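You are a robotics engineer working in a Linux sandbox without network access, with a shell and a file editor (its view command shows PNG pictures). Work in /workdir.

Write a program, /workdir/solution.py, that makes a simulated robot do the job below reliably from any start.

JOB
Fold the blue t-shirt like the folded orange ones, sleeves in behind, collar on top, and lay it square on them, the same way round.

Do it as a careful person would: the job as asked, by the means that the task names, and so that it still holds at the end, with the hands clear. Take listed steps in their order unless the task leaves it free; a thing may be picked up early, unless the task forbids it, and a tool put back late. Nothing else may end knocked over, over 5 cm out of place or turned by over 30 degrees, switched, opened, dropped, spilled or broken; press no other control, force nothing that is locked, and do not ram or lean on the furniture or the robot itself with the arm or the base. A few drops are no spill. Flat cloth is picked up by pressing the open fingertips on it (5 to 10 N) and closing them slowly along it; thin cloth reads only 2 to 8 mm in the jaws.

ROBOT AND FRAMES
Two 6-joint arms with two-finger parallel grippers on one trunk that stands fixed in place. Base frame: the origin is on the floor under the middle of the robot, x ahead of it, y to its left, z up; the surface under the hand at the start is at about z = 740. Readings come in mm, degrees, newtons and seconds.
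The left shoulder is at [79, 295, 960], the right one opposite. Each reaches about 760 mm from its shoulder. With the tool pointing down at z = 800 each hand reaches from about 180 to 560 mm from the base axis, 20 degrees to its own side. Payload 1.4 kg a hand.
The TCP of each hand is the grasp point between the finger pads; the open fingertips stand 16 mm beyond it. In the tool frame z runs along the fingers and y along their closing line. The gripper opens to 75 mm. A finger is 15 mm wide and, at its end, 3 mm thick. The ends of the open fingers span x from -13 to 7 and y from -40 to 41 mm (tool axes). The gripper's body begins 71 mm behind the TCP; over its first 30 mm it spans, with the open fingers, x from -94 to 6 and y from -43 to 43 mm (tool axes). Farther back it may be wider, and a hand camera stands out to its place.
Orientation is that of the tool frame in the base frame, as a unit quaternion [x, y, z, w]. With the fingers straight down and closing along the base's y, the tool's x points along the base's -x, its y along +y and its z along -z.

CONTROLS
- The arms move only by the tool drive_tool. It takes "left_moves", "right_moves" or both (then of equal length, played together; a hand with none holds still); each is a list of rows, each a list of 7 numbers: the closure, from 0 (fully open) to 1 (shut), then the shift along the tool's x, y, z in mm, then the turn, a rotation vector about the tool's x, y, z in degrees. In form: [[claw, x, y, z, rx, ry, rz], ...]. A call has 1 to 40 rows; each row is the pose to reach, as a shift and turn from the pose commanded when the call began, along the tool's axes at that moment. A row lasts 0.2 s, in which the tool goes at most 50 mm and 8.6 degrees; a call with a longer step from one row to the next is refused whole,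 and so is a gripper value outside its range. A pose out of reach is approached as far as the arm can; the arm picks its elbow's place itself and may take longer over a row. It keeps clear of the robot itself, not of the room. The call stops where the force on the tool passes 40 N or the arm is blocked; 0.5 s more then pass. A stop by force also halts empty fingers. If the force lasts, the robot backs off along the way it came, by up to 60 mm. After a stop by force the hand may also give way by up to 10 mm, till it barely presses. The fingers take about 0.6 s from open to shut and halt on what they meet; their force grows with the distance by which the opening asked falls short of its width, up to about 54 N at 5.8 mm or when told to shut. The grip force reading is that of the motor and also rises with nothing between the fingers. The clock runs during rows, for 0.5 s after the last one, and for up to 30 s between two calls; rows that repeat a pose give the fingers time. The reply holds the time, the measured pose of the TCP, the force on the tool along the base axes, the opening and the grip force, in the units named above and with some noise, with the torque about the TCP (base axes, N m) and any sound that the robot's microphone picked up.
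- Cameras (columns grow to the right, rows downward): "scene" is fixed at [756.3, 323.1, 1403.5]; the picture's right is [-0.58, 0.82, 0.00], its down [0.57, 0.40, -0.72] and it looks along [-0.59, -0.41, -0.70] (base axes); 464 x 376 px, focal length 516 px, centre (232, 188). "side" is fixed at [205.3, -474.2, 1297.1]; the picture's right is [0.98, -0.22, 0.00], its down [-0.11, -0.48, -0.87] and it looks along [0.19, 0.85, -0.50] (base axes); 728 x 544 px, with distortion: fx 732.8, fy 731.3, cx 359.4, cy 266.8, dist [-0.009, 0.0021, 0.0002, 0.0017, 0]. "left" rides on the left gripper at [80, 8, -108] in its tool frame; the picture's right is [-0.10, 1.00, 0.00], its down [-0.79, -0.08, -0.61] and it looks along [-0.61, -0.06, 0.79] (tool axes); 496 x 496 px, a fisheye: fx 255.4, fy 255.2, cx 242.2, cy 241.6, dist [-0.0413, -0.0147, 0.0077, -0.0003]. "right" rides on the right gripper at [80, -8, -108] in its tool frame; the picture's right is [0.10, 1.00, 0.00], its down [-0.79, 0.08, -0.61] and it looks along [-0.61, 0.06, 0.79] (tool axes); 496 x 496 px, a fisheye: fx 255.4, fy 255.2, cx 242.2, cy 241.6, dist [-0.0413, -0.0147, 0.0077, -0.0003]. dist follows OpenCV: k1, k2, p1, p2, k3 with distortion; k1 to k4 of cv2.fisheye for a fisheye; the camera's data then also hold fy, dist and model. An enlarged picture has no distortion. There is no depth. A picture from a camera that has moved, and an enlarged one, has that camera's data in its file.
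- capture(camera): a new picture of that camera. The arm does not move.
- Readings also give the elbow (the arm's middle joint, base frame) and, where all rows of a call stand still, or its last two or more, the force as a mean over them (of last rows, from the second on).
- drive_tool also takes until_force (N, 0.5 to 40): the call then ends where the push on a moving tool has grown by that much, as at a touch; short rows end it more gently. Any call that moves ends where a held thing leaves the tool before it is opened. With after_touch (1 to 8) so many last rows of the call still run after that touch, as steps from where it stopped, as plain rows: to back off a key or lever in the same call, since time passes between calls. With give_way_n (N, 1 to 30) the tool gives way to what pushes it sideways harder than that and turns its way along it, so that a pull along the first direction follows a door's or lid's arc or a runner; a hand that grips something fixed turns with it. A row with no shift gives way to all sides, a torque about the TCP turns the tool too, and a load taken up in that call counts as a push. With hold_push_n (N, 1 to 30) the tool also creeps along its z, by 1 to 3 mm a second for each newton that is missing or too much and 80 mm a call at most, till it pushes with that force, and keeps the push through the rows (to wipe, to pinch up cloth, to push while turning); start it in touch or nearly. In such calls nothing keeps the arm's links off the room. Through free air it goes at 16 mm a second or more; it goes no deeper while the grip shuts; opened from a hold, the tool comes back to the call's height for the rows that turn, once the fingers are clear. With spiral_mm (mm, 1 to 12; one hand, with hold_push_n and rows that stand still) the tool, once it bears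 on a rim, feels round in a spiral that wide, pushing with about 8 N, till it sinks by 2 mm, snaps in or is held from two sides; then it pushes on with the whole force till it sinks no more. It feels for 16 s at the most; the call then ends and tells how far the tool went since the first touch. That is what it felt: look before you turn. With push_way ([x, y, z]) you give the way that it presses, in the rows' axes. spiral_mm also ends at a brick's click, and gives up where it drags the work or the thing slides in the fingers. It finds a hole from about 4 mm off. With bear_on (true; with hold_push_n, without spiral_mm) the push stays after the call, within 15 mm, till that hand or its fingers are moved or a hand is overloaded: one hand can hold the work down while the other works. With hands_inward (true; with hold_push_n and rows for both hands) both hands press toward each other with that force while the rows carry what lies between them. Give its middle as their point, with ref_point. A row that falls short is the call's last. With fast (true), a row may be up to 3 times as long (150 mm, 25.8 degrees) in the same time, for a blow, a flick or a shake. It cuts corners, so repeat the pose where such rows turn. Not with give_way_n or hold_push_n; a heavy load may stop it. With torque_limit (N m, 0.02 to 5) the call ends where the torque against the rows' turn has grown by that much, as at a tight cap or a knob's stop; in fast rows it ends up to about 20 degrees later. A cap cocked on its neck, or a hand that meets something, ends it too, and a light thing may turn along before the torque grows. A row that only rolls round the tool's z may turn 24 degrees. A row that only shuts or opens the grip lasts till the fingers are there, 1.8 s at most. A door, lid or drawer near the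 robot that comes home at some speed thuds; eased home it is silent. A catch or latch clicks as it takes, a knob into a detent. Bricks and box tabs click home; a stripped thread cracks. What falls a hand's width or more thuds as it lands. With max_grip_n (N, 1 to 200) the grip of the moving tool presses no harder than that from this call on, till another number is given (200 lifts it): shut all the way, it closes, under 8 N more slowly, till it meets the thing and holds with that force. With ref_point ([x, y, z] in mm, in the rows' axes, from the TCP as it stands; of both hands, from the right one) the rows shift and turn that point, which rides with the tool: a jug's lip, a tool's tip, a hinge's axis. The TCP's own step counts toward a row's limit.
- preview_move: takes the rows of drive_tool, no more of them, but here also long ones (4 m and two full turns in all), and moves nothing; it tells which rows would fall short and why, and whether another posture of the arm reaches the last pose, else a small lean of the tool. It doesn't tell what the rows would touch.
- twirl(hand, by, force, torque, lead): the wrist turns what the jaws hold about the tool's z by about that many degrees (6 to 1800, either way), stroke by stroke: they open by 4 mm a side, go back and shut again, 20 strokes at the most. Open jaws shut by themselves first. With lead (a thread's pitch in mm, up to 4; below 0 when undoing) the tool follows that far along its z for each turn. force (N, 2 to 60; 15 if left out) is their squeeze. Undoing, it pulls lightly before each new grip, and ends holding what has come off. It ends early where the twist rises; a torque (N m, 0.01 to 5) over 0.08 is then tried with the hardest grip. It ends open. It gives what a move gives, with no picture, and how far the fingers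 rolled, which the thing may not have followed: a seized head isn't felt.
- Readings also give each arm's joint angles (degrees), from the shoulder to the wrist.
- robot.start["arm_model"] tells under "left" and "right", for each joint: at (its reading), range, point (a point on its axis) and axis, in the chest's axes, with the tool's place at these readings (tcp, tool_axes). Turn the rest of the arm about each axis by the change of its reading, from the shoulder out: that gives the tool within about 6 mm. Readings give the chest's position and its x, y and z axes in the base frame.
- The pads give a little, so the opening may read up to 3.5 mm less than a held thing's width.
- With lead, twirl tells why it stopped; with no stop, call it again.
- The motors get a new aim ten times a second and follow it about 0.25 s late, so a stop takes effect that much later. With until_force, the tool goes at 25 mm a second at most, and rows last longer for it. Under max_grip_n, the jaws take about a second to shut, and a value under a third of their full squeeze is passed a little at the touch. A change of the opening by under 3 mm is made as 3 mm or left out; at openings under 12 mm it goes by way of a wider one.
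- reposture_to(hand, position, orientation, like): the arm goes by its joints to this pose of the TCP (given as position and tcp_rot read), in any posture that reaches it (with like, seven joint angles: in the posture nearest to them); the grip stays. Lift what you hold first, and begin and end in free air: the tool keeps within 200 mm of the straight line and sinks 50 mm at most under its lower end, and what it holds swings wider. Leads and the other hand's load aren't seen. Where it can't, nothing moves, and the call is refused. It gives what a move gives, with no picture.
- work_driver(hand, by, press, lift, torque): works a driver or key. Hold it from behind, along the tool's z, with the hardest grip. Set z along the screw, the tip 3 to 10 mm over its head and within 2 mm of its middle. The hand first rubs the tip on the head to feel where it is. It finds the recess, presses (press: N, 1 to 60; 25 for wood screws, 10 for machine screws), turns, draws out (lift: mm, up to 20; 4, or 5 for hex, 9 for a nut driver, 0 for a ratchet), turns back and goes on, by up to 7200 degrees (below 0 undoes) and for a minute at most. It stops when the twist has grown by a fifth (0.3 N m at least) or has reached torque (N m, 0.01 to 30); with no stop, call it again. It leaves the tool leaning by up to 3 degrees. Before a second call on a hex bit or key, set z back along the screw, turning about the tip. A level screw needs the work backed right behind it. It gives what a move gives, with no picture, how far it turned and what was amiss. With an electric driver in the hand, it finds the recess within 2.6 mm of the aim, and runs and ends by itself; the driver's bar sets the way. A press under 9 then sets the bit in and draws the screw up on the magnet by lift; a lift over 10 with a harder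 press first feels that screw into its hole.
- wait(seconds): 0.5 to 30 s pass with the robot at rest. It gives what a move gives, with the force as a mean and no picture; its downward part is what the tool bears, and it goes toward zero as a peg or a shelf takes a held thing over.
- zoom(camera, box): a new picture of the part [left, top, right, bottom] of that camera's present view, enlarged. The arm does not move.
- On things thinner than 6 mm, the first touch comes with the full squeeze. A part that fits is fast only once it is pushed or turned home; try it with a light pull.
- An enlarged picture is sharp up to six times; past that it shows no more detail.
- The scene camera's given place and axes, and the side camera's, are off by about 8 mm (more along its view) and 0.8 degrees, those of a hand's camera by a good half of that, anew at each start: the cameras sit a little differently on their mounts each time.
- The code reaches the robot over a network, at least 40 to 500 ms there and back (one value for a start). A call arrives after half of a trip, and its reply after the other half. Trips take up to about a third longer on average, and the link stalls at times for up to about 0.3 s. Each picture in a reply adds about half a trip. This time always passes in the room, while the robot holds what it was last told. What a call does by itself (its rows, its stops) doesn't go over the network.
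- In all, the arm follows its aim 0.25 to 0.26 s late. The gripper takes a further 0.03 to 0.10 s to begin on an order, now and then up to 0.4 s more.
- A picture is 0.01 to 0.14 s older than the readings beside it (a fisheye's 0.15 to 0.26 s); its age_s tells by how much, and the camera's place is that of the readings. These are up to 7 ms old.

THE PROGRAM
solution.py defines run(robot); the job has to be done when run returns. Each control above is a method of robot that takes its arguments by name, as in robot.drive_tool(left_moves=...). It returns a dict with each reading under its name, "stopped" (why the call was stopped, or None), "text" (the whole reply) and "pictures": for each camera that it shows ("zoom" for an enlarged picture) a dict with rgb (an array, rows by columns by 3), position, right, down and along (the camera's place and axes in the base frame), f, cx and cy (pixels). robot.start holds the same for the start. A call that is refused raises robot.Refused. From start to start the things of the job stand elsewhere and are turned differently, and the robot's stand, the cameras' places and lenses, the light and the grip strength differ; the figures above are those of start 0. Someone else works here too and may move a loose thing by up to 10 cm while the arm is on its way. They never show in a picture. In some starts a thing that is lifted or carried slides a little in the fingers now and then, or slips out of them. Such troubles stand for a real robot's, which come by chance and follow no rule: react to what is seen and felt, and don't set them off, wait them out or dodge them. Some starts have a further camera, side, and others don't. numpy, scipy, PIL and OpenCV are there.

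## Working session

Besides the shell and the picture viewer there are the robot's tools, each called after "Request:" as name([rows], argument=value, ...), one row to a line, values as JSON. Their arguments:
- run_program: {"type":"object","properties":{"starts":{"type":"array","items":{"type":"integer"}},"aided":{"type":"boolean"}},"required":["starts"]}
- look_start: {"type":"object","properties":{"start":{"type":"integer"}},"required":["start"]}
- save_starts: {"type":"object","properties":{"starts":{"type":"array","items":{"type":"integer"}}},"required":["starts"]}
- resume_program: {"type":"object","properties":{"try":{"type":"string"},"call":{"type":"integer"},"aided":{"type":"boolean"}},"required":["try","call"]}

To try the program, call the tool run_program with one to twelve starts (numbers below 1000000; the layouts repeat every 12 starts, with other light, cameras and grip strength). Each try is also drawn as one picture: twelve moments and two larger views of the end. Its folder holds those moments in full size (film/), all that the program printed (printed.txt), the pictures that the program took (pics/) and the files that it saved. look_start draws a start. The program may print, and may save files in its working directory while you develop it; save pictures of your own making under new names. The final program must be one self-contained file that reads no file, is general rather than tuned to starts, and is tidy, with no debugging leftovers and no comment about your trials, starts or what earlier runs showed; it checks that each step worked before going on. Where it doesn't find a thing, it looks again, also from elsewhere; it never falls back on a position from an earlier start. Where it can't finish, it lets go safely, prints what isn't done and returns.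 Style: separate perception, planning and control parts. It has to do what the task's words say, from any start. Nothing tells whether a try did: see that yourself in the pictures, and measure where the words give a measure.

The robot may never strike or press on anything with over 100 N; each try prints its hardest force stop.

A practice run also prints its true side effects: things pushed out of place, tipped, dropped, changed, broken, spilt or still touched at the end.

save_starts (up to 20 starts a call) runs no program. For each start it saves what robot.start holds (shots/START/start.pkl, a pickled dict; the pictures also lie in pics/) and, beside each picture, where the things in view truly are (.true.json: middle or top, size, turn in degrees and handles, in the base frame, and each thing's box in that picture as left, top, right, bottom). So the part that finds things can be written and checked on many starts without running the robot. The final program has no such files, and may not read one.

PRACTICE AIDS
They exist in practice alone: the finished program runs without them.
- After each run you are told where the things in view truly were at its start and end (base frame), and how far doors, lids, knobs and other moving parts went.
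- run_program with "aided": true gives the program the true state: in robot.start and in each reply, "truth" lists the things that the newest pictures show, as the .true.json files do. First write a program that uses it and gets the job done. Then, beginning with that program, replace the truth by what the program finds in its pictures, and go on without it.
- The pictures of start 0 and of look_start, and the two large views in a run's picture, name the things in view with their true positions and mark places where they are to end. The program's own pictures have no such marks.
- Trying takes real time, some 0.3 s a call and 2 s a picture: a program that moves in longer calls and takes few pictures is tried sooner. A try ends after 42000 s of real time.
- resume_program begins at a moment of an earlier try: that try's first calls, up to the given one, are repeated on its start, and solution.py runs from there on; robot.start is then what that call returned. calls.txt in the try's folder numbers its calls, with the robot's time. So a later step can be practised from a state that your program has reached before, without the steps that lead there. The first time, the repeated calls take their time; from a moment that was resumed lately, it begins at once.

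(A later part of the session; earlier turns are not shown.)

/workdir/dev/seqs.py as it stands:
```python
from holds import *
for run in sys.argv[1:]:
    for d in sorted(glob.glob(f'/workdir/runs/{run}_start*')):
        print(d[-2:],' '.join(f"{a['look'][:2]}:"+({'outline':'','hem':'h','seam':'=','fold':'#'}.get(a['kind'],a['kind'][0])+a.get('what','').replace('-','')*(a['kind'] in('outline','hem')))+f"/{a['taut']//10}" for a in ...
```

```bash
cd /workdir; cat src/f_steps.py
```

```text
# ======================================================================================
# Planning: where to take hold of the shirt, and where to lay it
# ======================================================================================

# Distances of the two long folds from the shirt's middle. They are made narrow, as they spread while the shirt hangs.
HEM_FOLD, TOP_FOLD = 101.0, 95.0
FOLD_CREEP = np.array([6.0, 1.0])  # as a rule, a fold that is laid down comes to lie so far inside its pinches
SEAM, SLEEVE = 153.0, 200.0  # distances of other lines by which the shirt hangs straight
WING_HANG = 240.0  # how far it then hangs below its middle
HEM_HANG = 455.0  # how far it hangs from the corners of its hem
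INSET = 20.0  # of a pinch from the cloth's edge
SIDE_INSET = 34.0  # of the pinches across the strip: they have to take the sides that are folded in
ACROSS_GAP = 120.0  # what that leaves between the hands
STACKING_COST = 1.5  # at most, for the pile to count as within reach of both hands
RETURN_COST = 4.0  # at most, for its way home to count as open
CROWDING_COST = 3.0  # at most, for it to count as out of the way
TOWING_COST = 10.0  # of a strip that has to be drawn to where both hands reach its middle
TURNABOUT_COST = 3.0  # of a shirt that has to be hung by its hem to get its collar to the other side


@dataclass
class Hold:
    """Two spots by which to hang the shirt, one for each hand."""
    kind: str
    cost: float = 0.0
    spots: np.ndarray = None
    closings: tuple = None
    upright: float = 0.0  # how surely the first spot is on the hem and the second above it; negative the other way round
    hang: float = 440.0
    body: np.ndarray = None  # in a lengthwise hold, the way from the held line to the shirt's middle
    slack: bool = True  # whether there may be cloth to pull out between the spots
    collar: str = None  # the hand at that end, if laying the shirt down makes the first long fold

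    @property
    def lengthwise(self):
        return self.kind in ("seam", "fold")

    @property
    def width(self):
        return NARROW if self.lengthwise else WIDE

    @property
    def stroke(self):
        return 0.0 if self.kind == "hem" else STROKE

    def trail(self, face_up):
        """Whether the shirt is to trail ahead of the hands (1) or toward the robot (-1), from where they have more room."""
        if self.lengthwise:
            return np.sign(self.body @ heading(Span.between(*self.spots).angle)) * (1 if face_up else -1)
        return -1 if self.kind == "hem" else 1

    @property
    def upper_hand(self):
        return "right" if self.upright > 0 else "left"

    def swapped(self):
        return replace(self, spots=self.spots[::-1], closings=self.closings[::-1], upright=-self.upright)


def along_line(kind, cost, ends, out, body, slack=True):
    """The hold at the ends of a line from the hem to the top edge, which lies `out` from the shirt's middle."""
    way = unit(ends[1] - ends[0])
    return Hold(kind, cost, ends + np.outer([INSET, -INSET], way), (bearing(way) + 90,) * 2, 1.0, WING_HANG + out, body, slack)


def lengthwise_holds(lie, creep):
    """Along a fold line or a side seam: hung from these, the rest of the shirt falls straight. A shirt that has to
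    be turned over is held near its seam, since what is outside the hands falls over its front."""
    fold = (HEM_FOLD + creep[0], TOP_FOLD + creep[1])
    lines = [(side, hem, top) for side in (1, -1) for hem in (fold[0], SEAM, max(lie.hem_corner(side) - INSET, 60))
             for top in (fold[1], SEAM, SLEEVE)]
    for side, hem, top in lines:
        ends, misses = lie.line(side * hem, side * top)
        on_fold = (hem, top) == fold
        if norm(ends[1] - ends[0]) > 280:
            cost = 1.5 * (not on_fold if lie.survey.face_up else top < SEAM) + 0.7 * (top == SLEEVE) + abs(top - hem) / 120
            cost += (np.maximum(misses - 8, 0) / [12 if on_fold else 45, 18]).sum()
            cost += 4.5 * (1 - lie.wing(side)) + max(650 - lie.trust, 0) / 150
            yield along_line("fold" if on_fold else "seam", cost, ends, (hem + 3 * top) / 4, -side * lie.spread.across,
                             misses.max() > 15 or not on_fold)


def flank_holds(survey, laid):
    """A shirt that was laid down by its hem lies narrow, with its side seams running on from where it was held. Its
    shoulders may be too near to be pinched at their very edge."""
    doubt = np.interp(survey.area, [105e3, 125e3], [1.5, 0.0])
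    for (end, other), inward, short in itertools.product((laid.ends, laid.ends[::-1]), (0.0, 25.0), (0.0, 20.0, 45.0, 70.0)):
        way = unit(400 * laid.trail + inward * unit(other - end))
        ends = end + (survey.shape.stretch(end, way) - [0, short])[:, None] * way
        if norm(ends[1] - ends[0]) > 280:
            cost = 1.5 + doubt + inward / 50 + short / 50 + max(370 - norm(ends[1] - ends[0]), 0) / 40
            yield along_line("seam", cost, ends, SEAM, unit(other - end))


def corner_hold(kind, cost, corners, upright=0.0):
    return Hold(kind, cost, np.array([corner.tip + 26 * corner.inward for corner in corners]),
                tuple(bearing(corner.inward) + 90 for corner in corners), upright)


def hem_holds(survey, laid):
    """By both corners of the hem: from there all of the shirt falls open. A corner that was held may only look like one."""
    for corners in itertools.permutations(survey.corners(), 2):
        doubt = hem_doubt(survey, *corners)
        if laid:
            doubt += (1.5 if laid.kind == "outline" else 0.5) * sum(laid.depth(corner.tip) < 90 for corner in corners)
        if doubt < 8:
            yield replace(corner_hold("hem", 2.6 + doubt / 3 + max(doubt - 4, 0) / 3, corners), hang=HEM_HANG)


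def corner_worths(corners, laid):
    """How likely each corner of the outline is one of the shirt's own: it is sharp and thin, or it hung lowest."""
    worths = np.clip((np.array([corner.sharpness for corner in corners]) - 50) / 90, 0, 1)
    if laid:
        tips = np.array([corner.tip for corner in corners])
        for end, thickness in zip(laid.ends, laid.thicknesses):
            worths += (norm(tips - end) < 80) * np.interp(thickness, [4.0, 6.0], [0.2, -0.3])
        worths = np.maximum(worths, 1.3 * (laid.depth(tips) / max(laid.depth(tips).max(), 120)) ** 4)
    return worths


def corner_roles(lie, laid, tips):
    """How surely each tip is a corner of the hem, how surely a sleeve, and on which side of the shirt it is. Hung by
    its diagonal between hands wide apart, the shirt has one sleeve lowest, and far from the other."""
    depths = laid.depth(tips) if laid and laid.kind == "outline" and laid.gap > 415 else 0 * tips[:, 0]
    if depths.max() > 150 and lie.spread.score < 560:
        sides = (tips - np.mean(laid.ends, 0)) @ left_of(laid.trail)
        sleeves = (depths == depths.max()) | (laid.times_held(tips) > 0) & (sides * sides[depths.argmax()] < 0)
        return 0 * depths, 1.0 * sleeves, sides
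    own = lie.spread.own(tips)
    hems, sleeves = (lie.known * np.clip(1.4 - norm(np.c_[abs(own[:, 0]), own[:, 1]] - point) / reach, 0, 1)
                     for point, reach in ((HEM_CORNER, 80), (SLEEVE_TIP, 130)))
    return hems, sleeves, own[:, 0]


def outline_holds(lie, laid):
    """By two corners of the outline with little cloth beyond their line; best are a corner of the hem and the tip of
    the sleeve above it, or both sleeves."""
    corners, cloth = lie.survey.corners(), lie.survey.grid.points[lie.survey.mask][::9]
    tips, worths = np.array([corner.tip for corner in corners]), corner_worths(corners, laid)
    hems, sleeves, sides = corner_roles(lie, laid, tips)
    by_sleeves = np.interp(lie.survey.area, [112e3, 124e3], [-0.5, 0.8])
    for i, j in itertools.combinations(np.argsort(sleeves - hems), 2):
        apart, one_side = norm(tips[i] - tips[j]), sides[i] * sides[j] > 0
        beyond = 0.5 - abs(np.mean((cloth - tips[i]) @ left_of(tips[j] - tips[i]) > 0) - 0.5)
        cost = (np.interp(apart, [130, 230, 330, 400, 600], [9.5, 8.0, 7.0, 7.0, 7.4]) - worths[i] - worths[j]
                + (-1.2 if one_side else 1.2) * hems[i] * sleeves[j]
                + np.interp(sleeves[i] * sleeves[j], [0, 1], [3 * beyond, by_sleeves]))
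        if apart > 130:
            yield corner_hold("outline", cost, (corners[i], corners[j]), one_side * hems[i] * sleeves[j])


def possible_holds(lie, laid, creep):
    """All holds. Those along the edge that was held last cost more, as it has not been shaken out, and so do those
    at a spot that has been held time after time."""
    holds = [*outline_holds(lie, laid), *hem_holds(lie.survey, laid)]
    if laid and lie.survey.area > 105e3 and laid.kind == "hem":
        holds += flank_holds(lie.survey, laid)
    elif lie.known:
        holds += lengthwise_holds(lie, creep)
    if not laid:
        return holds
    return [replace(hold, cost=hold.cost + 1.8 * (laid.depth(hold.spots).max() < 90)
                    + 0.3 * np.square(np.maximum(laid.times_held(hold.spots) - 1, 0)).sum()) for hold in holds]


def second_fold(lie, tolerance):
    """How far out the first long fold has come to lie, and the spots and the way to the body for the second one.
    Nothing of that where the shirt does not lie well, and no second fold if the first is too far off."""
    if not (lie.known and lie.survey.face_up):
        return np.zeros(2), None
    side, heights = max((1, -1), key=lie.wing), np.linspace(40, 400, 10)
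    edge = np.array([lie.survey.shape.stretch(lie.spread.on_table((0, v)), -side * lie.spread.across)[1] for v in heights])
    weights = np.where(lie.survey.borne(lie.spread.on_table(np.c_[-side * edge, heights])), 1.0, 0.1)
    line = np.polyfit(heights, edge, 1, w=weights)
    off = np.polyval(line, [0, top_edge(TOP_FOLD)]) - [HEM_FOLD, TOP_FOLD]
    ends, misses = lie.line(*side * ([HEM_FOLD, TOP_FOLD] - off))
    flaws = [max(weights * abs(edge - np.polyval(line, heights))) / 14, lie.panel_flaw(-side * 75, side * 115) / 18,
             misses.max() / 22, (1 - lie.wing(side)) / 0.35, (PRINT_AREA - lie.survey.print_area) / 1800]
    print('flaws', np.round(flaws, 2), *np.round(off))  # DEV
    if max(flaws) > tolerance:
        return np.zeros(2), None
    spots = ends + np.outer([INSET, -INSET], unit(ends[1] - ends[0]))
    return off, (spots, -side * lie.spread.across) if max(abs(off) / [26, 17]) < tolerance else None


def cross_section(survey, box, along):
    """The span from edge to edge of the garment, `along` from its box's middle."""
    right, left = np.median([survey.shape.stretch(box.point(along + step, 0), left_of(box.along)) for step in (0, 15, 30)], 0)
    return Span(box.point(along, (right + left) / 2), box.angle, left - right)


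def across_pinch(space, span, scoop=False):
    """The cost and the poses of pinching there, the hands facing each other and a little ahead. To scoop up a fold,
    they slide onto it."""
    spots, sides = [span.place(hand) for hand in HANDS], np.array([1.0, -1.0])
    if space.calibration.table.outside(spots).max() > -20:
        return np.inf, None
    if scoop:
        return space.together(spots, span.angle + 15 * sides, 10, span.angle - 75 * sides, GRIP * heading(span.angle), (20, 20))
    return space.together(spots, span.angle + 5 * sides, 15, tilts=(20, 20))


def across_pinches(space, span, scoop=False):
    """The poses that pinch there, and then those that pinch a little off, with more room between the arms."""
    for ahead, wider in ((0, 0), (0, 8), (7, 15), (0 if scoop else -10, 15)):
        _, poses = across_pinch(space, span.moved(ahead, wider), scoop)
        if poses:
            yield poses


@functools.lru_cache(None)
def across_cost(calibration, x, y, up):
    return across_pinch(Space(calibration), Span(np.array([x, y]), up, ACROSS_GAP - 8))[0]


def halving_toes(held):
    """Hung by its middle, the strip flares toward the collar. A skew pinch narrows one half and widens the other."""
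    return np.interp(held.skews, [-10, 0, 20], [32, 24, 18])


def stacking_toes(held, chest):
    """Hung by its fold, the shirt flares beyond the width that it had at its chest; here a skew pinch narrows both halves."""
    return np.clip(np.interp(chest, [190, 240], [27, 43]) - held.skews, 0, 30)


def overreach(spans, ahead):
    """The cost of holding cloth aloft so far ahead of the spans: a stretched arm cannot turn its fingers inward."""
    return sum(np.maximum(norm(spans.place(hand, ahead) - shoulder(hand)[:2]) - 660, 0) / 55 for hand in HANDS) ** 2


def swept(spans, trail, hang):
    """The part of the table that the cloth and the fingers pass over in a lay."""
    return Rectangle(spans.moved(trail * (hang / 2 - 35)).middle, spans.angle, hang + 70, max(spans.gap, 0.85 * hang) + 50)


def trailed(way, pull, distance, box):
    """Which way a garment's edge leads once it has been drawn so far in the direction `pull`."""
    arm = box.length / 2 - GRIP / 2
    pivot = arm + (box.length ** 2 + box.width ** 2) / (13 * arm)
    return pull + 2 * np.degrees(np.arctan(np.tan(np.radians(wrap(way - pull)) / 2) * np.exp(-distance / pivot)))


@dataclass
class Lay:
    """Where the hands end when they lay the cloth, and how far ahead of that they begin."""
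    span: Span
    travel: float
    cost: float


@dataclass
class Tow:
    """One hand's pinch on an edge, and the stops through which it draws it."""
    hand: str
    pose: np.ndarray
    stops: list


class Planner:
    """Chooses poses and places so that each step is in reach and leaves the next one in reach."""

    def __init__(self, space, pile_home):
        self.space, self.table, self.pile_home = space, space.calibration.table, pile_home
        self.one_push, self.two_pushes, self.one_drag = (PileMover(space.calibration, *means)
                                                         for means in ((PUSHERS, 1), (PUSHERS, 2), (DRAGGERS, 1)))
        self.reach = functools.partial(holding_reach, space.calibration)

    def home(self):
        """A good place to lay the shirt, however it is held."""
        return self.lay(Hold("outline"), 400.0, 1)

    def fold_costs(self):
        """With the collar at either hand, the costs of making the first long fold trailing ahead and toward the robot."""
        return {hand: [self.lay(Hold("fold", hang=WING_HANG + TOP_FOLD, collar=hand), 425.0, trail).cost for trail in (1, -1)]
                for hand in HANDS}

    def collar_hand(self):
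        """The side on which the collar has to lie for the folds; as a rule that toward the robot's middle."""
        return min(HANDS, key=lambda hand: np.mean(self.fold_costs[hand]) + SIDE[hand] * self.home.span.middle[1] / 300)

    def handicap(self, hold):
        """The cost of a hold that leaves the collar on the other side."""
        return (hold.upper_hand != self.collar_hand) * abs(hold.upright) * TURNABOUT_COST * (3 if hold.kind == "fold" else 1)
< truncated lines 289-342 >
...alving_cost(middle, spans.angle[i] + 90 * SIDE[hold.collar]), TOWING_COST)
            if len(sequels) == 1:
                return 0.0
            return min(cheapest(reaches[:, i] - reaches[:, i].min(), lambda k: self._pinch_cost(sequels[k][0].pick(i), sequels[k][1]) / 3, 3)[1], 4.0)

        index, cost = cheapest(costs, closeness, 1500 if hold.collar else 100)
        return Lay(spans.pick(index), travels[index], cost)

    def _pinch_cost(self, span, play):
        """The cost of both hands pinching at this span, with some room for the cloth lying a little elsewhere."""
        return np.mean([min(self.space.together([span.place(hand, off) for hand in HANDS], [span.angle] * 2, play)[0], 12)
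                        for off in (-18, 18)])

    def spreading(self, lie, holds, start):
        """The best of these holds that is in reach, the poses that pinch it, and its lay."""
        holds = [either for hold in holds for either in (hold, hold.swapped())]
        costs = [hold.cost + self.handicap(hold) for hold in holds]
        plan = functools.lru_cache(None)(lambda i: self._hanging(holds[i], lie.survey.face_up, start))
        index, cost = cheapest(costs, lambda i: plan(i)[0] / 5, 400) if holds else (0, np.inf)
        return plan(index)[1] if cost < np.inf else None

    def _hanging(self, hold, face_up, start):
        """The effort of taking this hold and of laying the shirt down from it, and the plan for that."""
        span, play = Span.between(*hold.spots), {"fold": 20, "seam": 40}.get(hold.kind, 60)
        if abs(wrap(span.angle)) > 125 or not self.space.together(hold.spots, hold.closings, play)[1]:
            return np.inf, None
        hold = replace(hold, collar=hold.upper_hand if hold.kind == "fold" and face_up else None)
        lay = self.lay(hold, max(span.gap + 8, hold.slack * (290 if hold.kind == "hem" else 400)), hold.trail(face_up))
        turn = wrap(lay.span.angle - span.angle)
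        wishes = [outward(hand, lay.span.place(hand, min(lay.travel / 2, 0))) for hand in HANDS]
        if hold.lengthwise:
            wishes = [wish + wrap(lay.span.angle + 90 - wish, 180) for wish in wishes]
        effort, poses = self.space.together(hold.spots, hold.closings, play, np.array(wishes) - turn)
        if not poses:
            return np.inf, None
        limit = 105 if hold.lengthwise else np.interp(span.gap, [150, 250], [25, 50])
        yaws = [natural_yaw(hand, lay.span.place(hand), poses[hand][YAW] + turn, 130) - lay.span.angle for hand in HANDS]
        lay.span = replace(lay.span, yaws=yaws, limit=limit)
        route = Route(self.space, start)
        add_pinch(route, poses, hold.width)
        add_hanging(route, lay, hold.hang + 70)
        add_spreading(route, lay, hold)
        if hold.collar:
            effort += 3 * np.clip(lay.cost - min(self.fold_costs[self.collar_hand]) - 1, 0, 4)
        return effort + abs(turn) / 90 if route.possible() else np.inf, (hold, poses, lay)

    def widened(self, lay, hold, gap, start):
        """The lay anew for a shirt that has been pulled out to `gap`; a slacker one if the arms have no room for that."""
        for slack, limit in itertools.product((0, 20, 50), (lay.span.limit, lay.span.limit / 2)):
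            found = self.lay(hold, gap - slack, np.sign(lay.travel))
            found.span = replace(found.span, yaws=lay.span.yaws, limit=limit)
            route = Route(self.space, start)
            add_spreading(route, found, hold)
            if route.possible():
                break
        return found

    def fetching(self, survey):
        """The hand that best reaches a corner of the outline, and its pose there."""
        options = [(cost - corner.sharpness / 60, hand, pose) for corner in survey.corners() for hand in HANDS
                   for stance in [self.space.stance(hand, corner.tip + 32 * corner.inward, bearing(corner.inward) + 90, 60)]
                   for cost, pose in zip(stance.costs[:1], stance.poses)]
        if not options:
            raise Unreachable("the shirt is out of reach")
        return min(options, key=lambda option: option[0])[1:]

    def tucking(self, spots, body):
        """The poses that pinch the second long fold, and which way of their span the body lies."""
        ways = [self.space.together(spots[order] + GRIP * body, [bearing(body)] * 2, 20, slide=GRIP * body)
                for order in ([0, 1], [1, 0]) if abs(wrap(Span.between(*spots[order]).angle)) < 110]
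        _, poses = min(ways, key=lambda way: way[0])
        if not poses:
            raise Unreachable("the second long fold is out of reach")
        return poses, np.sign(body @ heading(Span.held_by(poses).angle))

    def halving_cost(self, middle, up):
        """The cost of pinching across a strip at `middle`, with some room for it lying a little elsewhere."""
        def cost(place):
            return across_cost(self.space.calibration, *15 * np.round(place / 15), 5 * round(wrap(up) / 5))

        if cost(middle) == np.inf:
            return np.inf
        return np.mean([min(cost(middle + 15 * heading(up + turn)), 10) for turn in (0, 90, 180, 270)])

    def halving(self, span, width, start):
        """The poses that pinch across the strip at this span, and its lay; nothing if that is out of reach."""
        for poses in across_pinches(self.space, span):
            lay = self.packet_lay(Span.held_by(poses), width)
            route = Route(self.space, start)
            add_pinch(route, poses, WIDE)
            add_halving(route, lay)
            if route.possible():
                return poses, lay
        return None

    def packet_lay(self, held, width):
        """Where to lay the shirt that hangs by its middle, so that both hands can take it to the pile from there."""
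        spans = self._spans(held.gap + TAUT, np.arange(-100.0, 101, 5), 20)
        spans = replace(spans, yaws=held.yaws, tilts=held.tilts, toes=halving_toes(held))
        yaws = dict(zip(HANDS, held.yaws))
        costs, travels = self._lay_costs(spans, 1, HALF_HANG, lambda hand, place: [
            natural_yaw(hand, place, spans.angle + yaws[hand], spans.limit)])
        for hand in HANDS:
            off = wrap(spans.angle + yaws[hand] - outward(hand, spans.place(hand)))
            costs += (np.maximum(abs(off) - spans.limit, 0) / 25) ** 2 + 14 * overhang(self.table, spans.place(hand, -NARROW), 28)
        costs += overreach(spans, travels)
        packets = Rectangle(spans.moved(HALF_HANG - FOLDED_LENGTH / 2).middle, spans.angle, FOLDED_LENGTH, width)
        costs += 5 * overhang(self.table, packets.corners(), 0).sum(0)
        near = np.nonzero(costs < costs.min() + 8)[0]
        folds = spans.pick(near)
        crowded = Space(self.space.calibration, replace(self.berth, length=self.berth.length + 40, width=self.berth.width + 40))
        costs = (costs[near] + np.minimum(self._inward_cost(folds, 0, 10, -GRIP - 15), 8)
                 + (wrap(folds.angle - self.berth.angle) / 60) ** 2 + crowding(packets.pick(near), self.berth, 50))

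        def tightness(index):
            poses = folds.pick(index).poses(self.space, 15)
            pickup, _ = across_pinch(crowded, replace(folds.pick(index).moved(-5), gap=held.gap), scoop=True)
            return max(8 - self.space.margins(np.array([poses[hand] for hand in HANDS])).min(), 0) ** 2 / 16 + min(pickup, 8)

        index, cost = cheapest(costs, tightness, 400)
        return Lay(folds.pick(index), travels[near[index]], cost)

    def _hitch_cost(self, hand, hitch, way):
        return np.maximum(*(self.reach(hand, 0).cost(hitch + out * heading(way), way + 90, way - 90) for out in (0, GRIP)))

    def _inward_cost(self, spans, height, *aheads):
        """The cost of both hands standing at the spans, and ahead of them, with their fingers sloping toward each other."""
        return sum(np.max([self.reach(hand, height).cost(spans.place(hand, ahead), spans.angle - 90 * SIDE[hand],
                                                   spans.angle - 70 * SIDE[hand]) for ahead in aheads], 0) for hand in HANDS)

    def stacking_cost(self, piles):
        """The cost of laying the folded shirt on a pile that stands there."""
        spans = Span(piles.point(FOLDED_LENGTH / 2 - HALF_HANG, 0), piles.angle, ACROSS_GAP + TAUT)
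        return np.sqrt(overreach(spans, HALF_HANG)) + np.minimum(
            self._inward_cost(spans, PILE_HEIGHT + 15, 0, -NARROW)
            + self._inward_cost(spans, PILE_HEIGHT + HALF_HANG + 25, HALF_HANG + 5), 5)

    def _return_cost(self, pile, movers):
        """Nothing if one of these movers brings the pile home with ease, even from a little farther off."""
        pile, cost = replace(pile, centre=pile.centre + 12 * unit(pile.centre - self.pile_home.centre)), np.inf
        for mover in movers:
            cost = cost if cost < 8 else min(cost, mover.homing(pile, self.pile_home)[0])
        return 0.6 * max(cost - 4, 0)

    def _shoves(self, goal_cost, garment, way_back):
        """The pushes that leave the bare pile well placed, and where one of the movers `way_back` can bring it home from."""
        plans = [mover.plan(self.space.pile, goal_cost, garment, lambda end: self._return_cost(end, way_back))
                 for mover in (self.two_pushes, self.one_drag)]
        return min(plans, key=lambda plan: plan[0])[1]

    def clearing(self, garment):
        """The pushes that take the pile from where the shirt is best spread, if it is much in the way."""
        free = Planner(Space(self.space.calibration), None).home
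        if self.home.cost < free.cost + CROWDING_COST:
            return []
        return self._shoves(lambda piles: 4 * np.sqrt(crowding(piles, swept(free.span, 1, free.travel + 90), 10)), garment,
                            (self.one_drag, self.one_push))

    def berthing(self, garment):
        """The pushes to where both hands reach over the pile, even if it ends a little off."""
        def cost(piles):
            return 2 * sum(self.stacking_cost(replace(piles, centre=piles.point(8, 8 * side), angle=piles.angle + 5 * side))
                           for side in (1, -1))

        pile, way_back = self.space.pile, (self.one_push, self.two_pushes)
        if self.stacking_cost(pile) < STACKING_COST and self._return_cost(pile, way_back) < RETURN_COST:
            return []
        return self._shoves(cost, garment, way_back)

    def squaring(self, slip):
        """The drag that takes the pile's upper shirt back by as much as it has slipped, in the pile's axes."""
        pile = self.space.pile
        dragger = min((dragger for dragger in DRAGGERS if not dragger.ahead), key=lambda dragger: dragger.cost + dragger.tilt / 100
                      + pushing_reach(self.space.calibration, dragger).cost([pile.centre, pile.point(*-2 * slip)], 0.0).sum())
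        return Shove(pile, 0, dragger, 0.0, bearing(-slip), 0.0, norm(slip) - 6)

    def homing(self, garment):
        """The pushes that bring the pile home. With no garment beside it, the shirt lies on it, and it is not dragged."""
        movers = (self.two_pushes, self.one_drag) if garment else (self.two_pushes,)
        return min((mover.homing(self.space.pile, self.pile_home, garment) for mover in movers), key=lambda plan: plan[0])[1]

    def berth(self):
        """Where the pile will stand once both hands reach over it; the far end of their reach is left for the shirt."""
        pile, spans = self.space.pile, self._spans(0.0, np.arange(-60.0, 61, 15), 20)
        packets = Rectangle(spans.middle, spans.angle, pile.length + 40, pile.width + 40)
        costs = (self.stacking_cost(packets) + 2 * overhang(self.table, packets.corners(), -15).sum(0) + crowding(packets, pile)
                 - norm(packets.centre - pile.centre) / 300)
        shoves = self.berthing(packets.pick(costs.argmin()))
        return shoves[-1].goal if shoves else self.space.pile

    def stacking(self, fold):
        """The poses that pinch the folded shirt at this fold."""
        poses = next(across_pinches(self.space, fold, scoop=True), None)
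        if not poses:
            raise Unreachable("the folded shirt is out of reach")
        return poses

    def pile_lay(self, packet, held):
        """The lay that brings the shirt, pinched at this span, square onto the pile; and how far it hangs."""
        pile, along = self.space.pile, packet.local(held.middle)[0]
        span = replace(held, middle=pile.point(along + 5, 0), angle=pile.angle, floor=PILE_HEIGHT)
        hang = packet.length / 2 - along
        return Lay(span.moved(wider=TAUT), hang + 5, 0.0), hang

    def haul(self, garment, edges, next_cost):
        """The straight tow along the table, by one of these edges, that leaves the garment best for the next step."""
        options = []
        for turn in edges:
            box = leading_with(garment, turn)
            arm = box.length / 2 - GRIP
            hitch = box.point(arm, 0)
            off, distance = (a.ravel() for a in np.meshgrid(np.arange(-90.0, 91, 7.5), np.arange(30.0, 451, 30)))
            costs = distance / 300 + (off / 60) ** 2
            for share in (0.5, 1.0):
                end = hitch + share * distance[:, None] * heading(box.angle + off)
                way = trailed(box.angle, box.angle + off, share * distance, box)
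                moved = Rectangle(end - arm * heading(way), way, box.length, box.width)
                costs += crowding(moved, self.space.pile) / 2 + 2 * overhang(self.table, moved.corners(), 0).sum(0)
            costs += np.maximum(35 - self.space.pile.outside(end + 70 * heading(way)), 0) / 6
            for hand in HANDS:
                reach = (self._hitch_cost(hand, hitch[None], box.angle)
                         + self.reach(hand, 12).cost(end + 55 * heading(way), *(way + np.array([[60], [90], [120], [-60], [-90], [-120]]))))
                index, cost = cheapest(costs + reach, lambda i: next_cost(leading_with(moved.pick(i), -turn)))
                options.append((cost, hand, hitch, box.angle, off[index], distance[index], box))
        cost, hand, hitch, way, off, distance, box = min(options, key=lambda option: option[0])
        if cost == np.inf:
            raise Unreachable("the shirt cannot be drawn to where both hands reach it")
        return self._tow(hand, [(hitch + run * heading(way + off), 16.0, trailed(way, way + off, run, box))
                                for run in (distance + GRIP / 2) * np.array([0, 0.1, 0.4, 0.7, 1])])

    def _tow(self, hand, stops):
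        (hitch, _, way), (end, _, last_way) = stops[0], stops[-1]
        wish = outward(hand, (hitch + end) / 2) - wrap(last_way - way) / 2
        stance = self.space.stance(hand, hitch, way, 20, wish + wrap(way + 90 - wish, 180), -GRIP * heading(way))
        if not len(stance.costs):
            raise Unreachable("the edge of the shirt is out of reach")
        return Tow(hand, stance.poses[0], stops)
```

```bash
cd /workdir/dev; python3 seqs.py 042; python3 endg.py 042
```

```text
20 02:H0S1/39 03:S1x/29 04:hH0H1/22 05:=/38 06:#/41
21 02:H0S1/16 03:H0S0/45 04:S0S1/49 05:hH0H1/28 06:=/39 07:#/0
22 02:H0S1/38 03:S0S1/46 04:hH0H1/27 05:=/40 06:#/0 09:H0H1/19 10:H0S1/23 11:NS1/17 12:hH0x/21 13:=/42 14:=/41 15:#/45 16:#/0
24 02:H0S1/41 03:S0S1/51 04:hH0H1/31 05:=/38 08:=/40 10:Nx/29 11:H1x/38 12:H0S1/38 13:=/43 14:#/0 15:=/44 16:#/0 17:=/44 20:#/0 23:H0x/25 24:H0x/30 25:S0x/22 26:H0S0/36 27:S0x/41 28:H0S1/30 29:S0S1/46 30:hH0H1/29 31:=/40 34:=/42 35:#/0 38:H0x/25 39:H0H1/19 40:H0x/22 41:H0x/28 42:H1S0/31 43:S1x/34 44:H1x/35 45:H0S1/37 46:NS0/19
25 11:H0S1/39 12:S0S1/50 13:hH0H1/29 14:=/30 15:H0S1/25 16:H0S0/51 17:H1x/23 18:H1S0/35 19:H0S1/30 20:H1N/39 22:hH1x/30 23:=/40 26:#/0 35:H0H1/17 38:H1N/47 39:=/41 40:hH1x/30 41:=/30 42:hH0H1/24 43:=/36 46:#/43 47:=/44 48:#/0 49:=/45 50:#/43 54:xx/15 55:S0x/17 56:NS1/31 57:hH0H1/25 58:=/0 59:hH0H1/25 60:=/34 63:=/42 64:#/0
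26 02:H0S1/35 03:NS0/33 04:H0N/39 05:H1S0/30 06:=/36 07:hH0H1/20 08:=/42 09:=/39 10:=/42 11:#/0
27 02:H0S1/39 03:S0x/19 04:H0x/39 05:hH0H1/24 06:H0S1/41 07:=/43 08:#/0 11:H0x/47 12:S1x/30 13:H1S1/49 14:hS0x/19 16:=/44 17:hH0H1/21 18:=/39 19:#/0
28 04:Nx/20 05:H0S0/26 06:NS0/26 07:hH0H1/26 08:=/39 09:hH1x/27 10:H0S1/33 11:=/31 12:=/45 13:#/0 14:H0x/46 15:=/44 18:#/0 19:=/41 22:#/0 23:=/41 26:#/0 35:H0H1/18 36:H0x/12 37:S0x/39 39:S0x/39 40:S0x/34 41:hH1S1/24 42:=/39 43:S1x/32 44:hH0H1/29 45:=/37 46:S0S1/27 47:hH0H1/24 48:=/32 49:H1S0/21 50:H0N/39 51:H0S1/37 52:H1N/47
31 02:H0S1/16 03:H0S0/42 04:S0S1/50 05:hH0H1/28 06:=/32 07:=/40 08:#/0 09:#/0
36 03:hS1x/0 05:H0S0/36 06:NS1/25 07:H1S0/24 08:H0S1/22 09:H1S1/33 10:H1S0/29 11:H0x/19 12:H1x/18 13:S1x/38 14:S1x/30 15:hH0S0/39 16:=/37 17:H1x/51 18:H0S1/41 19:H1x/44 20:hNS0/22 21:=/45 22:hH0H1/22 23:=/0 24:H1S1/43 25:NS0/26 26:H0S0/42 27:Nx/29 28:H0S0/39 29:H1x/26 30:H1x/29 31:H0S1/28 32:=/40 33:hH0x/28 34:=/0 35:=/40 36:H0S1/35 37:=/44 38:#/0
37 24:H0S1/40 25:hH1S0/39 26:hH0H1/22 27:=/36 30:#/0 31:=/41 34:#/0 35:=/41 38:#/0 41:H1x/17 42:H0x/15 43:S0x/37 44:H1S0/38 45:H0S1/37 46:=/42 47:=/45 50:#/0 51:=/44 54:#/0 55:=/44 58:#/0 59:=/44 62:#/0 63:=/41 66:#/0 67:=/44 70:#/0 71:=/44 74:#/0 75:=/44 78:=/45 79:=/43 82:#/0 83:=/44 86:#/0 87:=/41 90:=/46 91:=/42 94:#/0 98:hH0x/19 99:hNS0/30 10:H1x/29 10:H0H1/31
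40 03:Nx/19 04:H1S0/30 05:H0S1/25 06:S0x/37 07:NS1/29 08:hH0H1/0 09:hH0H1/26 10:=/34 11:H1x/27 12:H0S1/34 13:H1S0/35 14:=/43 15:=/42 16:=/41 17:=/43 18:#/44 19:#/45 20:#/44 22:#/0 23:=/43 26:#/0 27:=/44 30:#/0 31:=/43 34:#/0 57:hH0S0/33 59:S0x/36 60:H1S0/39 61:H0S0/48 62:S0S1/50 63:hH0H1/28 64:=/36

42_120 f1 -15.0 3.0 STRIP 0.51 L462 [196 189 182 179 175] p-7 P8.9/7.8 t28,32 s-5,-10 PACK 1.23 L237 [185 207 221 229 195] c88 P8.5/8.5 t11,21 s17,8 FINAL 0.63 L240 [190 200 211 219 214] c0 sq 0.3
42_121 f1 7.0 3.0 STRIP 0.31 L467 [201 191 188 185 186] p0 P6.8/7.2 t18,20 s20,15 PACK 0.6 L248 [195 205 210 206 205] c75 P6.5/6.7 t15,25 s17,8 FINAL 0.54 L242 [194 207 212 222 221] c12 sq 0.49
42_122 f1 9.0 7.0 STRIP 0.53 L469 [196 188 179 179 184] p-1 P6.8/6.4 t20,21 s15,10 PACK 1.41 L251 [195 207 220 225 189] c488
42_122 f1 -4.0 -15.0 STRIP 0.76 L465 [202 185 172 175 182] p-19 P8.0/6.0 t22,24 s5,0 PACK 1.04 L244 [177 188 184 195 196] c19 P6.0/6.8 t8,19 s20,10 FINAL 0.93 L242 [179 196 203 224 226] c138 sq 0.73
42_124 f1 25.0 -16.0 STRIP 0.66 L469 [192 194 174 199 147] p-9 P7.2/4.3 t28,28 s-5,-5 PACK 3.45 L256 [190 210 223 247 202] c1381
42_124 f1 16.0 5.0 STRIP 0.5 L475 [204 196 191 199 141] p-6 P8.3/6.8 t22,24 s5,0 PACK 1.67 L236 [209 215 222 229 207] c269
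42_125 f1 2.0 -10.0 STRIP 0.88 L457 [203 187 169 162 178] p-2 P6.0/8.2 t22,28 s5,-5 PACK 1.28 L233 [177 195 203 204 211] c56
42_125 f1 -10.0 6.0 STRIP 0.68 L463 [202 187 179 181 182] p17 P2.4 tow 0.81 L468 [198 187 174 174 167] P6.6/10.6 t22,22 s5,5 PACK 3.9 L238 [206 207 220 225 178] c312
42_125 f1 -4.0 4.0 STRIP 0.5 L463 [205 193 184 186 196] p-10 P2.2 tow 0.42 L463 [200 189 183 184 195] P8.6/8.4 t28,32 s-5,-10 PACK 3.88 L238 [195 207 218 224 218] c0
42_126 f1 5.0 -7.0 STRIP 0.65 L473 [199 186 188 183 184] p-16 P8.7/8.1 t21,24 s10,0 PACK 0.87 L253 [192 196 202 199 184] c75 P5.9/6.5 t11,19 s17,9 FINAL 0.63 L244 [196 201 209 220 220] c12 sq 0.19
42_127 f1 17.0 2.0 STRIP 0.49 L467 [194 180 176 170 178] p-1 P8.4/8.9 t18,32 s20,-10 PACK 1.38 L242 [190 215 231 243 206] c544
42_127 f1 -4.0 4.0 STRIP 0.44 L465 [193 181 176 178 188] p-2 P8.4/6.0 t18,21 s20,10 PACK 0.78 L249 [187 193 198 200 205] c62 P6.7/6.5 t10,20 s20,10 FINAL 1.05 L240 [185 190 203 211 217] c12 FINAL 1.05 L240 [185 190 203 211 217] c12 P6.7/6.2 t21,24 s14,11 FINAL 1.03 L241 [188 195 208 218 220] c100 FINAL 1.03 L241 [188 195 208 218 220] c100 P7.0/6.0 t23,28 s15,10 FINAL 0.96 L243 [187 198 216 220 201] c200 sq 0.43
42_128 f1 -11.0 -3.0 STRIP 0.75 L474 [202 194 195 192 206] p-1 P7.5/7.0 t32,28 s-10,-5 PACK 0.8 L235 [188 206 214 215 216] c62
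42_131 f1 4.0 0.0 STRIP 0.66 L469 [204 186 179 176 180] p4 P8.1/6.2 t24,28 s0,-5 PACK 1.01 L244 [183 189 187 186 184] c0 P6.9/8.8 t12,27 s15,0 FINAL 0.69 L243 [193 209 212 217 212] c25 sq 0.66
42_136 f1 -22.0 -6.0 STRIP 0.9 L479 [218 193 185 192 141] p7 P8.0/6.9 t24,21 s0,10 PACK 0.74 L250 [192 212 222 229 216] c6
42_137 f1 -6.0 -12.0 STRIP 0.65 L478 [207 195 185 187 187] p-16 P7.0/6.3 t24,24 s0,0 PACK 5.33 L242 [190 197 201 204 196] c44
42_137 f1 14.0 9.0 STRIP 0.75 L474 [199 197 195 193 194] p9 P2.4 tow 0.81 L473 [201 193 194 183 203] P9.9/9.7 t24,24 s0,0 PACK 5.32 L245 [202 207 234 252 207] c206
42_140 f1 -7.0 -4.0 STRIP 1.61 L463 [203 186 181 183 195] p-40
42_140 f1 -12.0 -16.0 STRIP 0.56 L463 [199 188 187 191 197] p-7 P8.4/6.3 t32,24 s-10,0 PACK 0.75 L236 [199 201 216 222 213] c25 P7.6/7.6 t29,25 s8,11 FINAL 1.16 L235 [193 213 233 243 206] c144 FINAL 1.03 L235 [193 213 233 243 206] c144 FINAL 1.15 L236 [194 214 236 243 202] c131 FINAL 1.03 L236 [194 214 236 243 202] c131 FINAL 1.16 L237 [193 212 234 243 201] c112 FINAL 1.06 L237 [193 212 234 243 201] c112
```

```bash
cd /workdir/dev; cat short.py | head -60; python3 short.py 042 124 136
```

```text
"one line per step: short.py run starts..."
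import sys,re
for st in sys.argv[2:]:
    print('==',st);line=''
    for l in open(f'/workdir/runs/{sys.argv[1]}_start{st}/log.txt'):
        if not l.startswith('>> '): continue
        l=l[3:].strip();w=l.split()
        if w[0]=='STEP':
            if line: print(line)
            line=f'{w[3]} {w[1]}'
        elif w[0]=='LOOK' and 'blue' in w[1]: line+=f' #{w[1][:2]}'
        elif w[0]=='lie' and ' fit' not in line: line+=f' fit{w[2]}{"U" if w[-1]=="True" else "d"}'
        elif w[0]=='HOLD': line+=f' {w[1][:4]} {w[2]} r{w[4]} g{w[6]} '+re.search(r'\] \S+ (-?\d+)',l).group(1)
        elif w[0]=='pinch': line+=' P'+'/'.join(re.findall(r'\], ([\d.]+)\)',l))
        elif w[0]=='taut': line+=f' ->{w[-1]}'
        elif w[0].endswith('_flaw'): line+=f' {w[0][:-5]} {w[1]} '+re.search(r'w (\[.*?\])',l).group(1).replace(', ',' ')+' '+l[l.index('out'):]
        elif w[0]=='PRINT': line+=' !'+' '.join(w[1:])[:70]
        elif w[0] in('tow','shove','DONE','TIMEOUT','FAILED','NO'): line+=' '+' '.join(w[:1 if w[0] in('tow','shove') else 6])
    print(line)
== 124
28 spread #02 fit304d outl 7.7 r0 g-0.0 177 P7.6/3.6 ->411
52 spread #03 fit485d outl 4.6 r0 g-0.0 408 P4.0/3.2 ->510
72 spread #04 fit676d hem 2.7 r0 g-0.0 298 P3.6/5.8 ->316
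88 spread #05 fit911U seam 1.9 r2 g-1.0 365 P3.2/4.0 ->382
104 spread #06 #07 #08 fit849U seam 5.0 r13 g-1.0 389 P5.0/4.0 ->406
132 spread #09 #10 fit829U outl 6.8 r15 g0.0 294 P5.4/2.9 ->299
154 spread #11 fit156U outl 5.8 r0 g-0.0 282 P7.6/4.0 ->381
174 spread #12 fit462d outl 3.4 r0 g-1.0 338 P3.6/5.0 ->385
192 spread #13 fit335U seam 5.7 r5 g-1.0 362 P4.0/5.8 ->431
210 spread #14 fit467U fold 0.6 r0 g-1.0 405 P4.0/3.6
224 tuck #15 fit641U !flaws [0.2 1.5 0.9 0.1 0.7] -72.0 -2.0
230 spread fit641U seam 1.6 r1 g-1.0 398 P4.0/3.2 ->443
242 spread #16 fit509U fold 0.7 r0 g-1.0 409 P4.0/2.9
256 tuck #17 fit744U !flaws [0.1 0.8 0.2 0. 0.6] -59.0 7.0
262 spread fit744U seam 2.1 r1 g-1.0 400 P2.9/4.7 ->443
274 spread #18 #19 #20 fit601U fold 1.3 r0 g-1.0 414 P3.2/2.2
300 tuck #21 fit682U !flaws [ 0.6 0.9 0.3 0.3 -0.1] 25.0 -16.0 P3.2/2.2
310 halve #22 strip 0.66 [192 194 174 199 147] out 16 fill 0.83 print [60, -9] crease 875 P7.2/4.3
322 stack #23 packet 3.45 [190 210 223 247 202] out 18 fill 0.85 print [-59, -14] crease 1381
328 spread fit186U outl 8.2 r4 g0.0 241 P7.6/6.5 ->259
338 spread #24 fit225U outl 9.1 r2 g-0.0 250 P7.9/3.2 ->305
356 spread #25 fit154U outl 7.3 r2 g-0.0 178 P10.1/5.0 ->223
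374 spread #26 fit246U outl 6.7 r0 g-0.0 310 P6.8/3.2 ->367
392 spread #27 fit344d outl 6.1 r0 g0.0 345 P3.6/5.4 ->414
410 spread #28 fit250U outl 6.4 r3 g-0.0 234 P6.1/6.8 ->303
428 spread #29 fit417d outl 5.5 r2 g-0.0 388 P5.0/5.0 ->461
446 spread #30 fit386d hem 2.7 r0 g-0.0 280 P4.0/5.4 ->298
462 spread #31 fit711U seam 1.5 r0 g-1.0 395 P3.2/3.2 ->407
478 spread #32 #33 #34 fit897U seam 5.4 r13 g-1.0 385 P3.2/4.3 ->425
508 spread #35 fit853U fold 0.2 r0 g-1.0 414 P4.0/3.2
521 tuck #36 fit846U !flaws [0.2 0.2 0.1 0. 0.3] 16.0 5.0 P4.3/5.0
531 halve #37 strip 0.5 [204 196 191 199 141] out 9 fill 0.88 print [70, -6] crease 6 P8.3/6.8
543 stack #38 packet 1.67 [209 215 222 229 207] out 25 fill 0.89 print [-42, -15] crease 269
549 spread fit205U outl 8.2 r3 g0.0 239 P10.4/7.9 ->250
559 spread #39 fit190U outl 7.0 r1 g-0.0 191 P6.8/7.2 ->195
575 spread #40 fit166d outl 10.7 r1 g-0.0 167 P7.9/8.3 ->221
593 spread #41 fit118d outl 11.1 r6 g0.0 219 P18.0/6.5 ->287
611 spread #42 fit272d outl 7.6 r0 g0.0 196 P3.6/6.8 ->315
631 spread #43 fit469d outl 6.2 r4 g0.0 292 P5.0/5.0 ->341
649 spread #44 fit343U outl 6.2 r4 g-0.0 261 P7.6/2.9 ->357
669 spread #45 fit378d outl 4.6 r1 g-0.0 310 P4.0/5.4 ->374
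687 spread #46 fit185U outl 6.7 r4 g-0.0 197 P5.0/6.5 ->198 TIMEOUT
== 136
28 spread #02 fit301d NO HOLD
34 fetch P7.7
40 spread #03 fit404d hem 5.2 r0 g-0.0 272 P3.8/0.0 !spread: a pinch came up empty
50 spread #04 fit339d NO HOLD
56 fetch P5.3
62 spread #05 fit471d outl 5.7 r0 g0.0 363 P4.8/6.2 ->363
78 spread #06 fit-160U outl 9.0 r2 g0.0 243 P3.8/5.7 ->253
94 spread #07 fit-52U outl 5.3 r0 g-0.0 235 P6.6/2.2 ->240
110 spread #08 fit334d outl 5.7 r0 g-0.0 224 P6.2/7.6 ->224
126 spread #09 fit357U outl 7.8 r3 g-0.0 268 P8.3/4.8 ->331
144 spread #10 fit-129U outl 6.1 r0 g0.0 251 P5.3/5.7 ->297
162 spread #11 fit376d outl 6.1 r1 g-0.0 196 P3.9/5.5 ->195
178 spread #12 fit428d outl 6.7 r5 g-0.0 177 P3.6/7.0 ->183
194 spread #13 fit225U outl 6.3 r3 g-0.0 201 P6.0/6.3 ->385
216 spread #14 fit394U outl 5.9 r2 g-0.0 300 P8.7/3.4 ->304
232 spread #15 fit333U hem 5.9 r0 g-0.0 236 P4.8/2.8 ->391
254 spread #16 fit486U seam 2.2 r0 g-1.0 322 P3.9/2.8 ->370
272 spread #17 fit507U outl 7.5 r27 g-0.0 460 P4.1/3.4 ->518
290 spread #18 fit266U outl 6.9 r4 g-0.0 320 P3.9/6.2 ->416
310 spread #19 fit448d outl 6.0 r2 g0.0 265 P3.8/4.3 ->446
332 spread #20 fit363U hem 5.1 r1 g-0.0 221 P3.4/3.6 ->226
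348 spread #21 fit344U seam 3.0 r0 g-1.0 398 P6.2/3.8 ->454
366 spread #22 fit688U hem 3.6 r9 g0.0 245 P6.3/4.3 ->224
382 spread #23 fit303d seam 3.8 r6 g-1.0 311 P6.2/7.4 !spread: stopped in row 2 (right hand): the held thing left the tool; t
398 spread #24 fit330d outl 7.9 r2 g0.0 272 P8.4/5.0 ->437
420 spread #25 fit313d outl 6.0 r1 g0.0 219 P3.2/4.8 ->264
438 spread #26 fit358d outl 5.7 r0 g-0.0 365 P3.4/3.4 ->428
456 spread #27 fit143U outl 5.3 r1 g-0.0 290 P8.7/6.9 ->299
472 spread #28 fit332d outl 6.5 r0 g-0.0 288 P6.2/6.3 ->391
492 spread #29 fit329U outl 5.7 r0 g-0.0 251 P5.7/6.9 ->263
508 spread #30 fit363d outl 5.5 r0 g-0.0 273 P3.4/5.7 ->291
524 spread #31 fit231U outl 6.9 r6 g-0.0 221 P4.8/5.7 ->281
542 spread #32 fit503d seam 3.2 r0 g1.0 298 P2.7/6.6 ->409
562 spread #33 fit450U hem 3.7 r3 g-0.0 241 P5.7/4.9 ->288
580 spread #34 fit145U seam 2.4 r0 g-1.0 347 P3.1/3.6 !spread: left hand would fall short: row 2 (row 2: the arm would meet t !letting go: left hand would fall short: row 3, 4, 5 (row 3: the arm wo !letting go: left hand would fall short: row 3, 4, 5 (row 3: the arm wo !letting go: left hand would fall short: row 3, 4, 5 (row 3: the arm wo !letting go: left hand would fall short: row 3, 4, 5 (row 3: the arm wo
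594 spread #35 fit520U seam 6.1 r2 g-1.0 396 P6.7/4.6 ->407
610 spread #36 fit404U outl 3.9 r1 g-1.0 307 P4.9/3.5 ->355
628 spread #37 fit467U seam 5.4 r1 g-1.0 340 P2.8/4.8 ->447
648 spread #38 fit813U fold 0.1 r0 g-1.0 421 P3.8/3.9
662 tuck #39 fit592U !flaws [0.1 0.8 0.3 0.1 0.1] -22.0 -6.0 P2.7/6.9
672 halve #40 strip 0.9 [218 193 185 192 141] out 22 fill 0.82 print [61, 7] crease 12 P8.0/6.9
682 stack #41 packet 0.74 [192 212 222 229 216] out 9 fill 0.89 print [-52, 0] crease 6 shove
698 stack #43 packet 0.72 [192 212 220 228 213] out 9 fill 0.89 print [-50, 0] crease 6 shove !stack: stopped in row 10 (right hand): the force on the tool passed it
718 stack #46 packet 0.67 [190 210 219 226 215] out 8 fill 0.9 print [-50, 0] crease 6 shove !stack: stopped in row 11 (right hand): the force on the tool passed it
740 stack #49 packet 0.71 [193 211 218 227 214] out 9 fill 0.89 print [-50, 0] crease 6 shove
758 stack #52 packet 0.71 [192 209 219 226 215] out 9 fill 0.89 print [-50, 0] crease 6 shove !stack: stopped in row 9 (right hand): the force on the tool passed its
774 stack #54 packet 0.68 [195 211 221 229 216] out 9 fill 0.9 print [-49, 0] crease 6 shove !stack: stopped in row 9 (right hand): the force on the tool passed its
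792 stack #56 packet 0.67 [190 210 219 226 212] out 9 fill 0.9 print [-49, 0] crease 6 shove !stack: stopped in row 7 (right hand): the force on the tool passed its
810 spread #58 shove TIMEOUT
```

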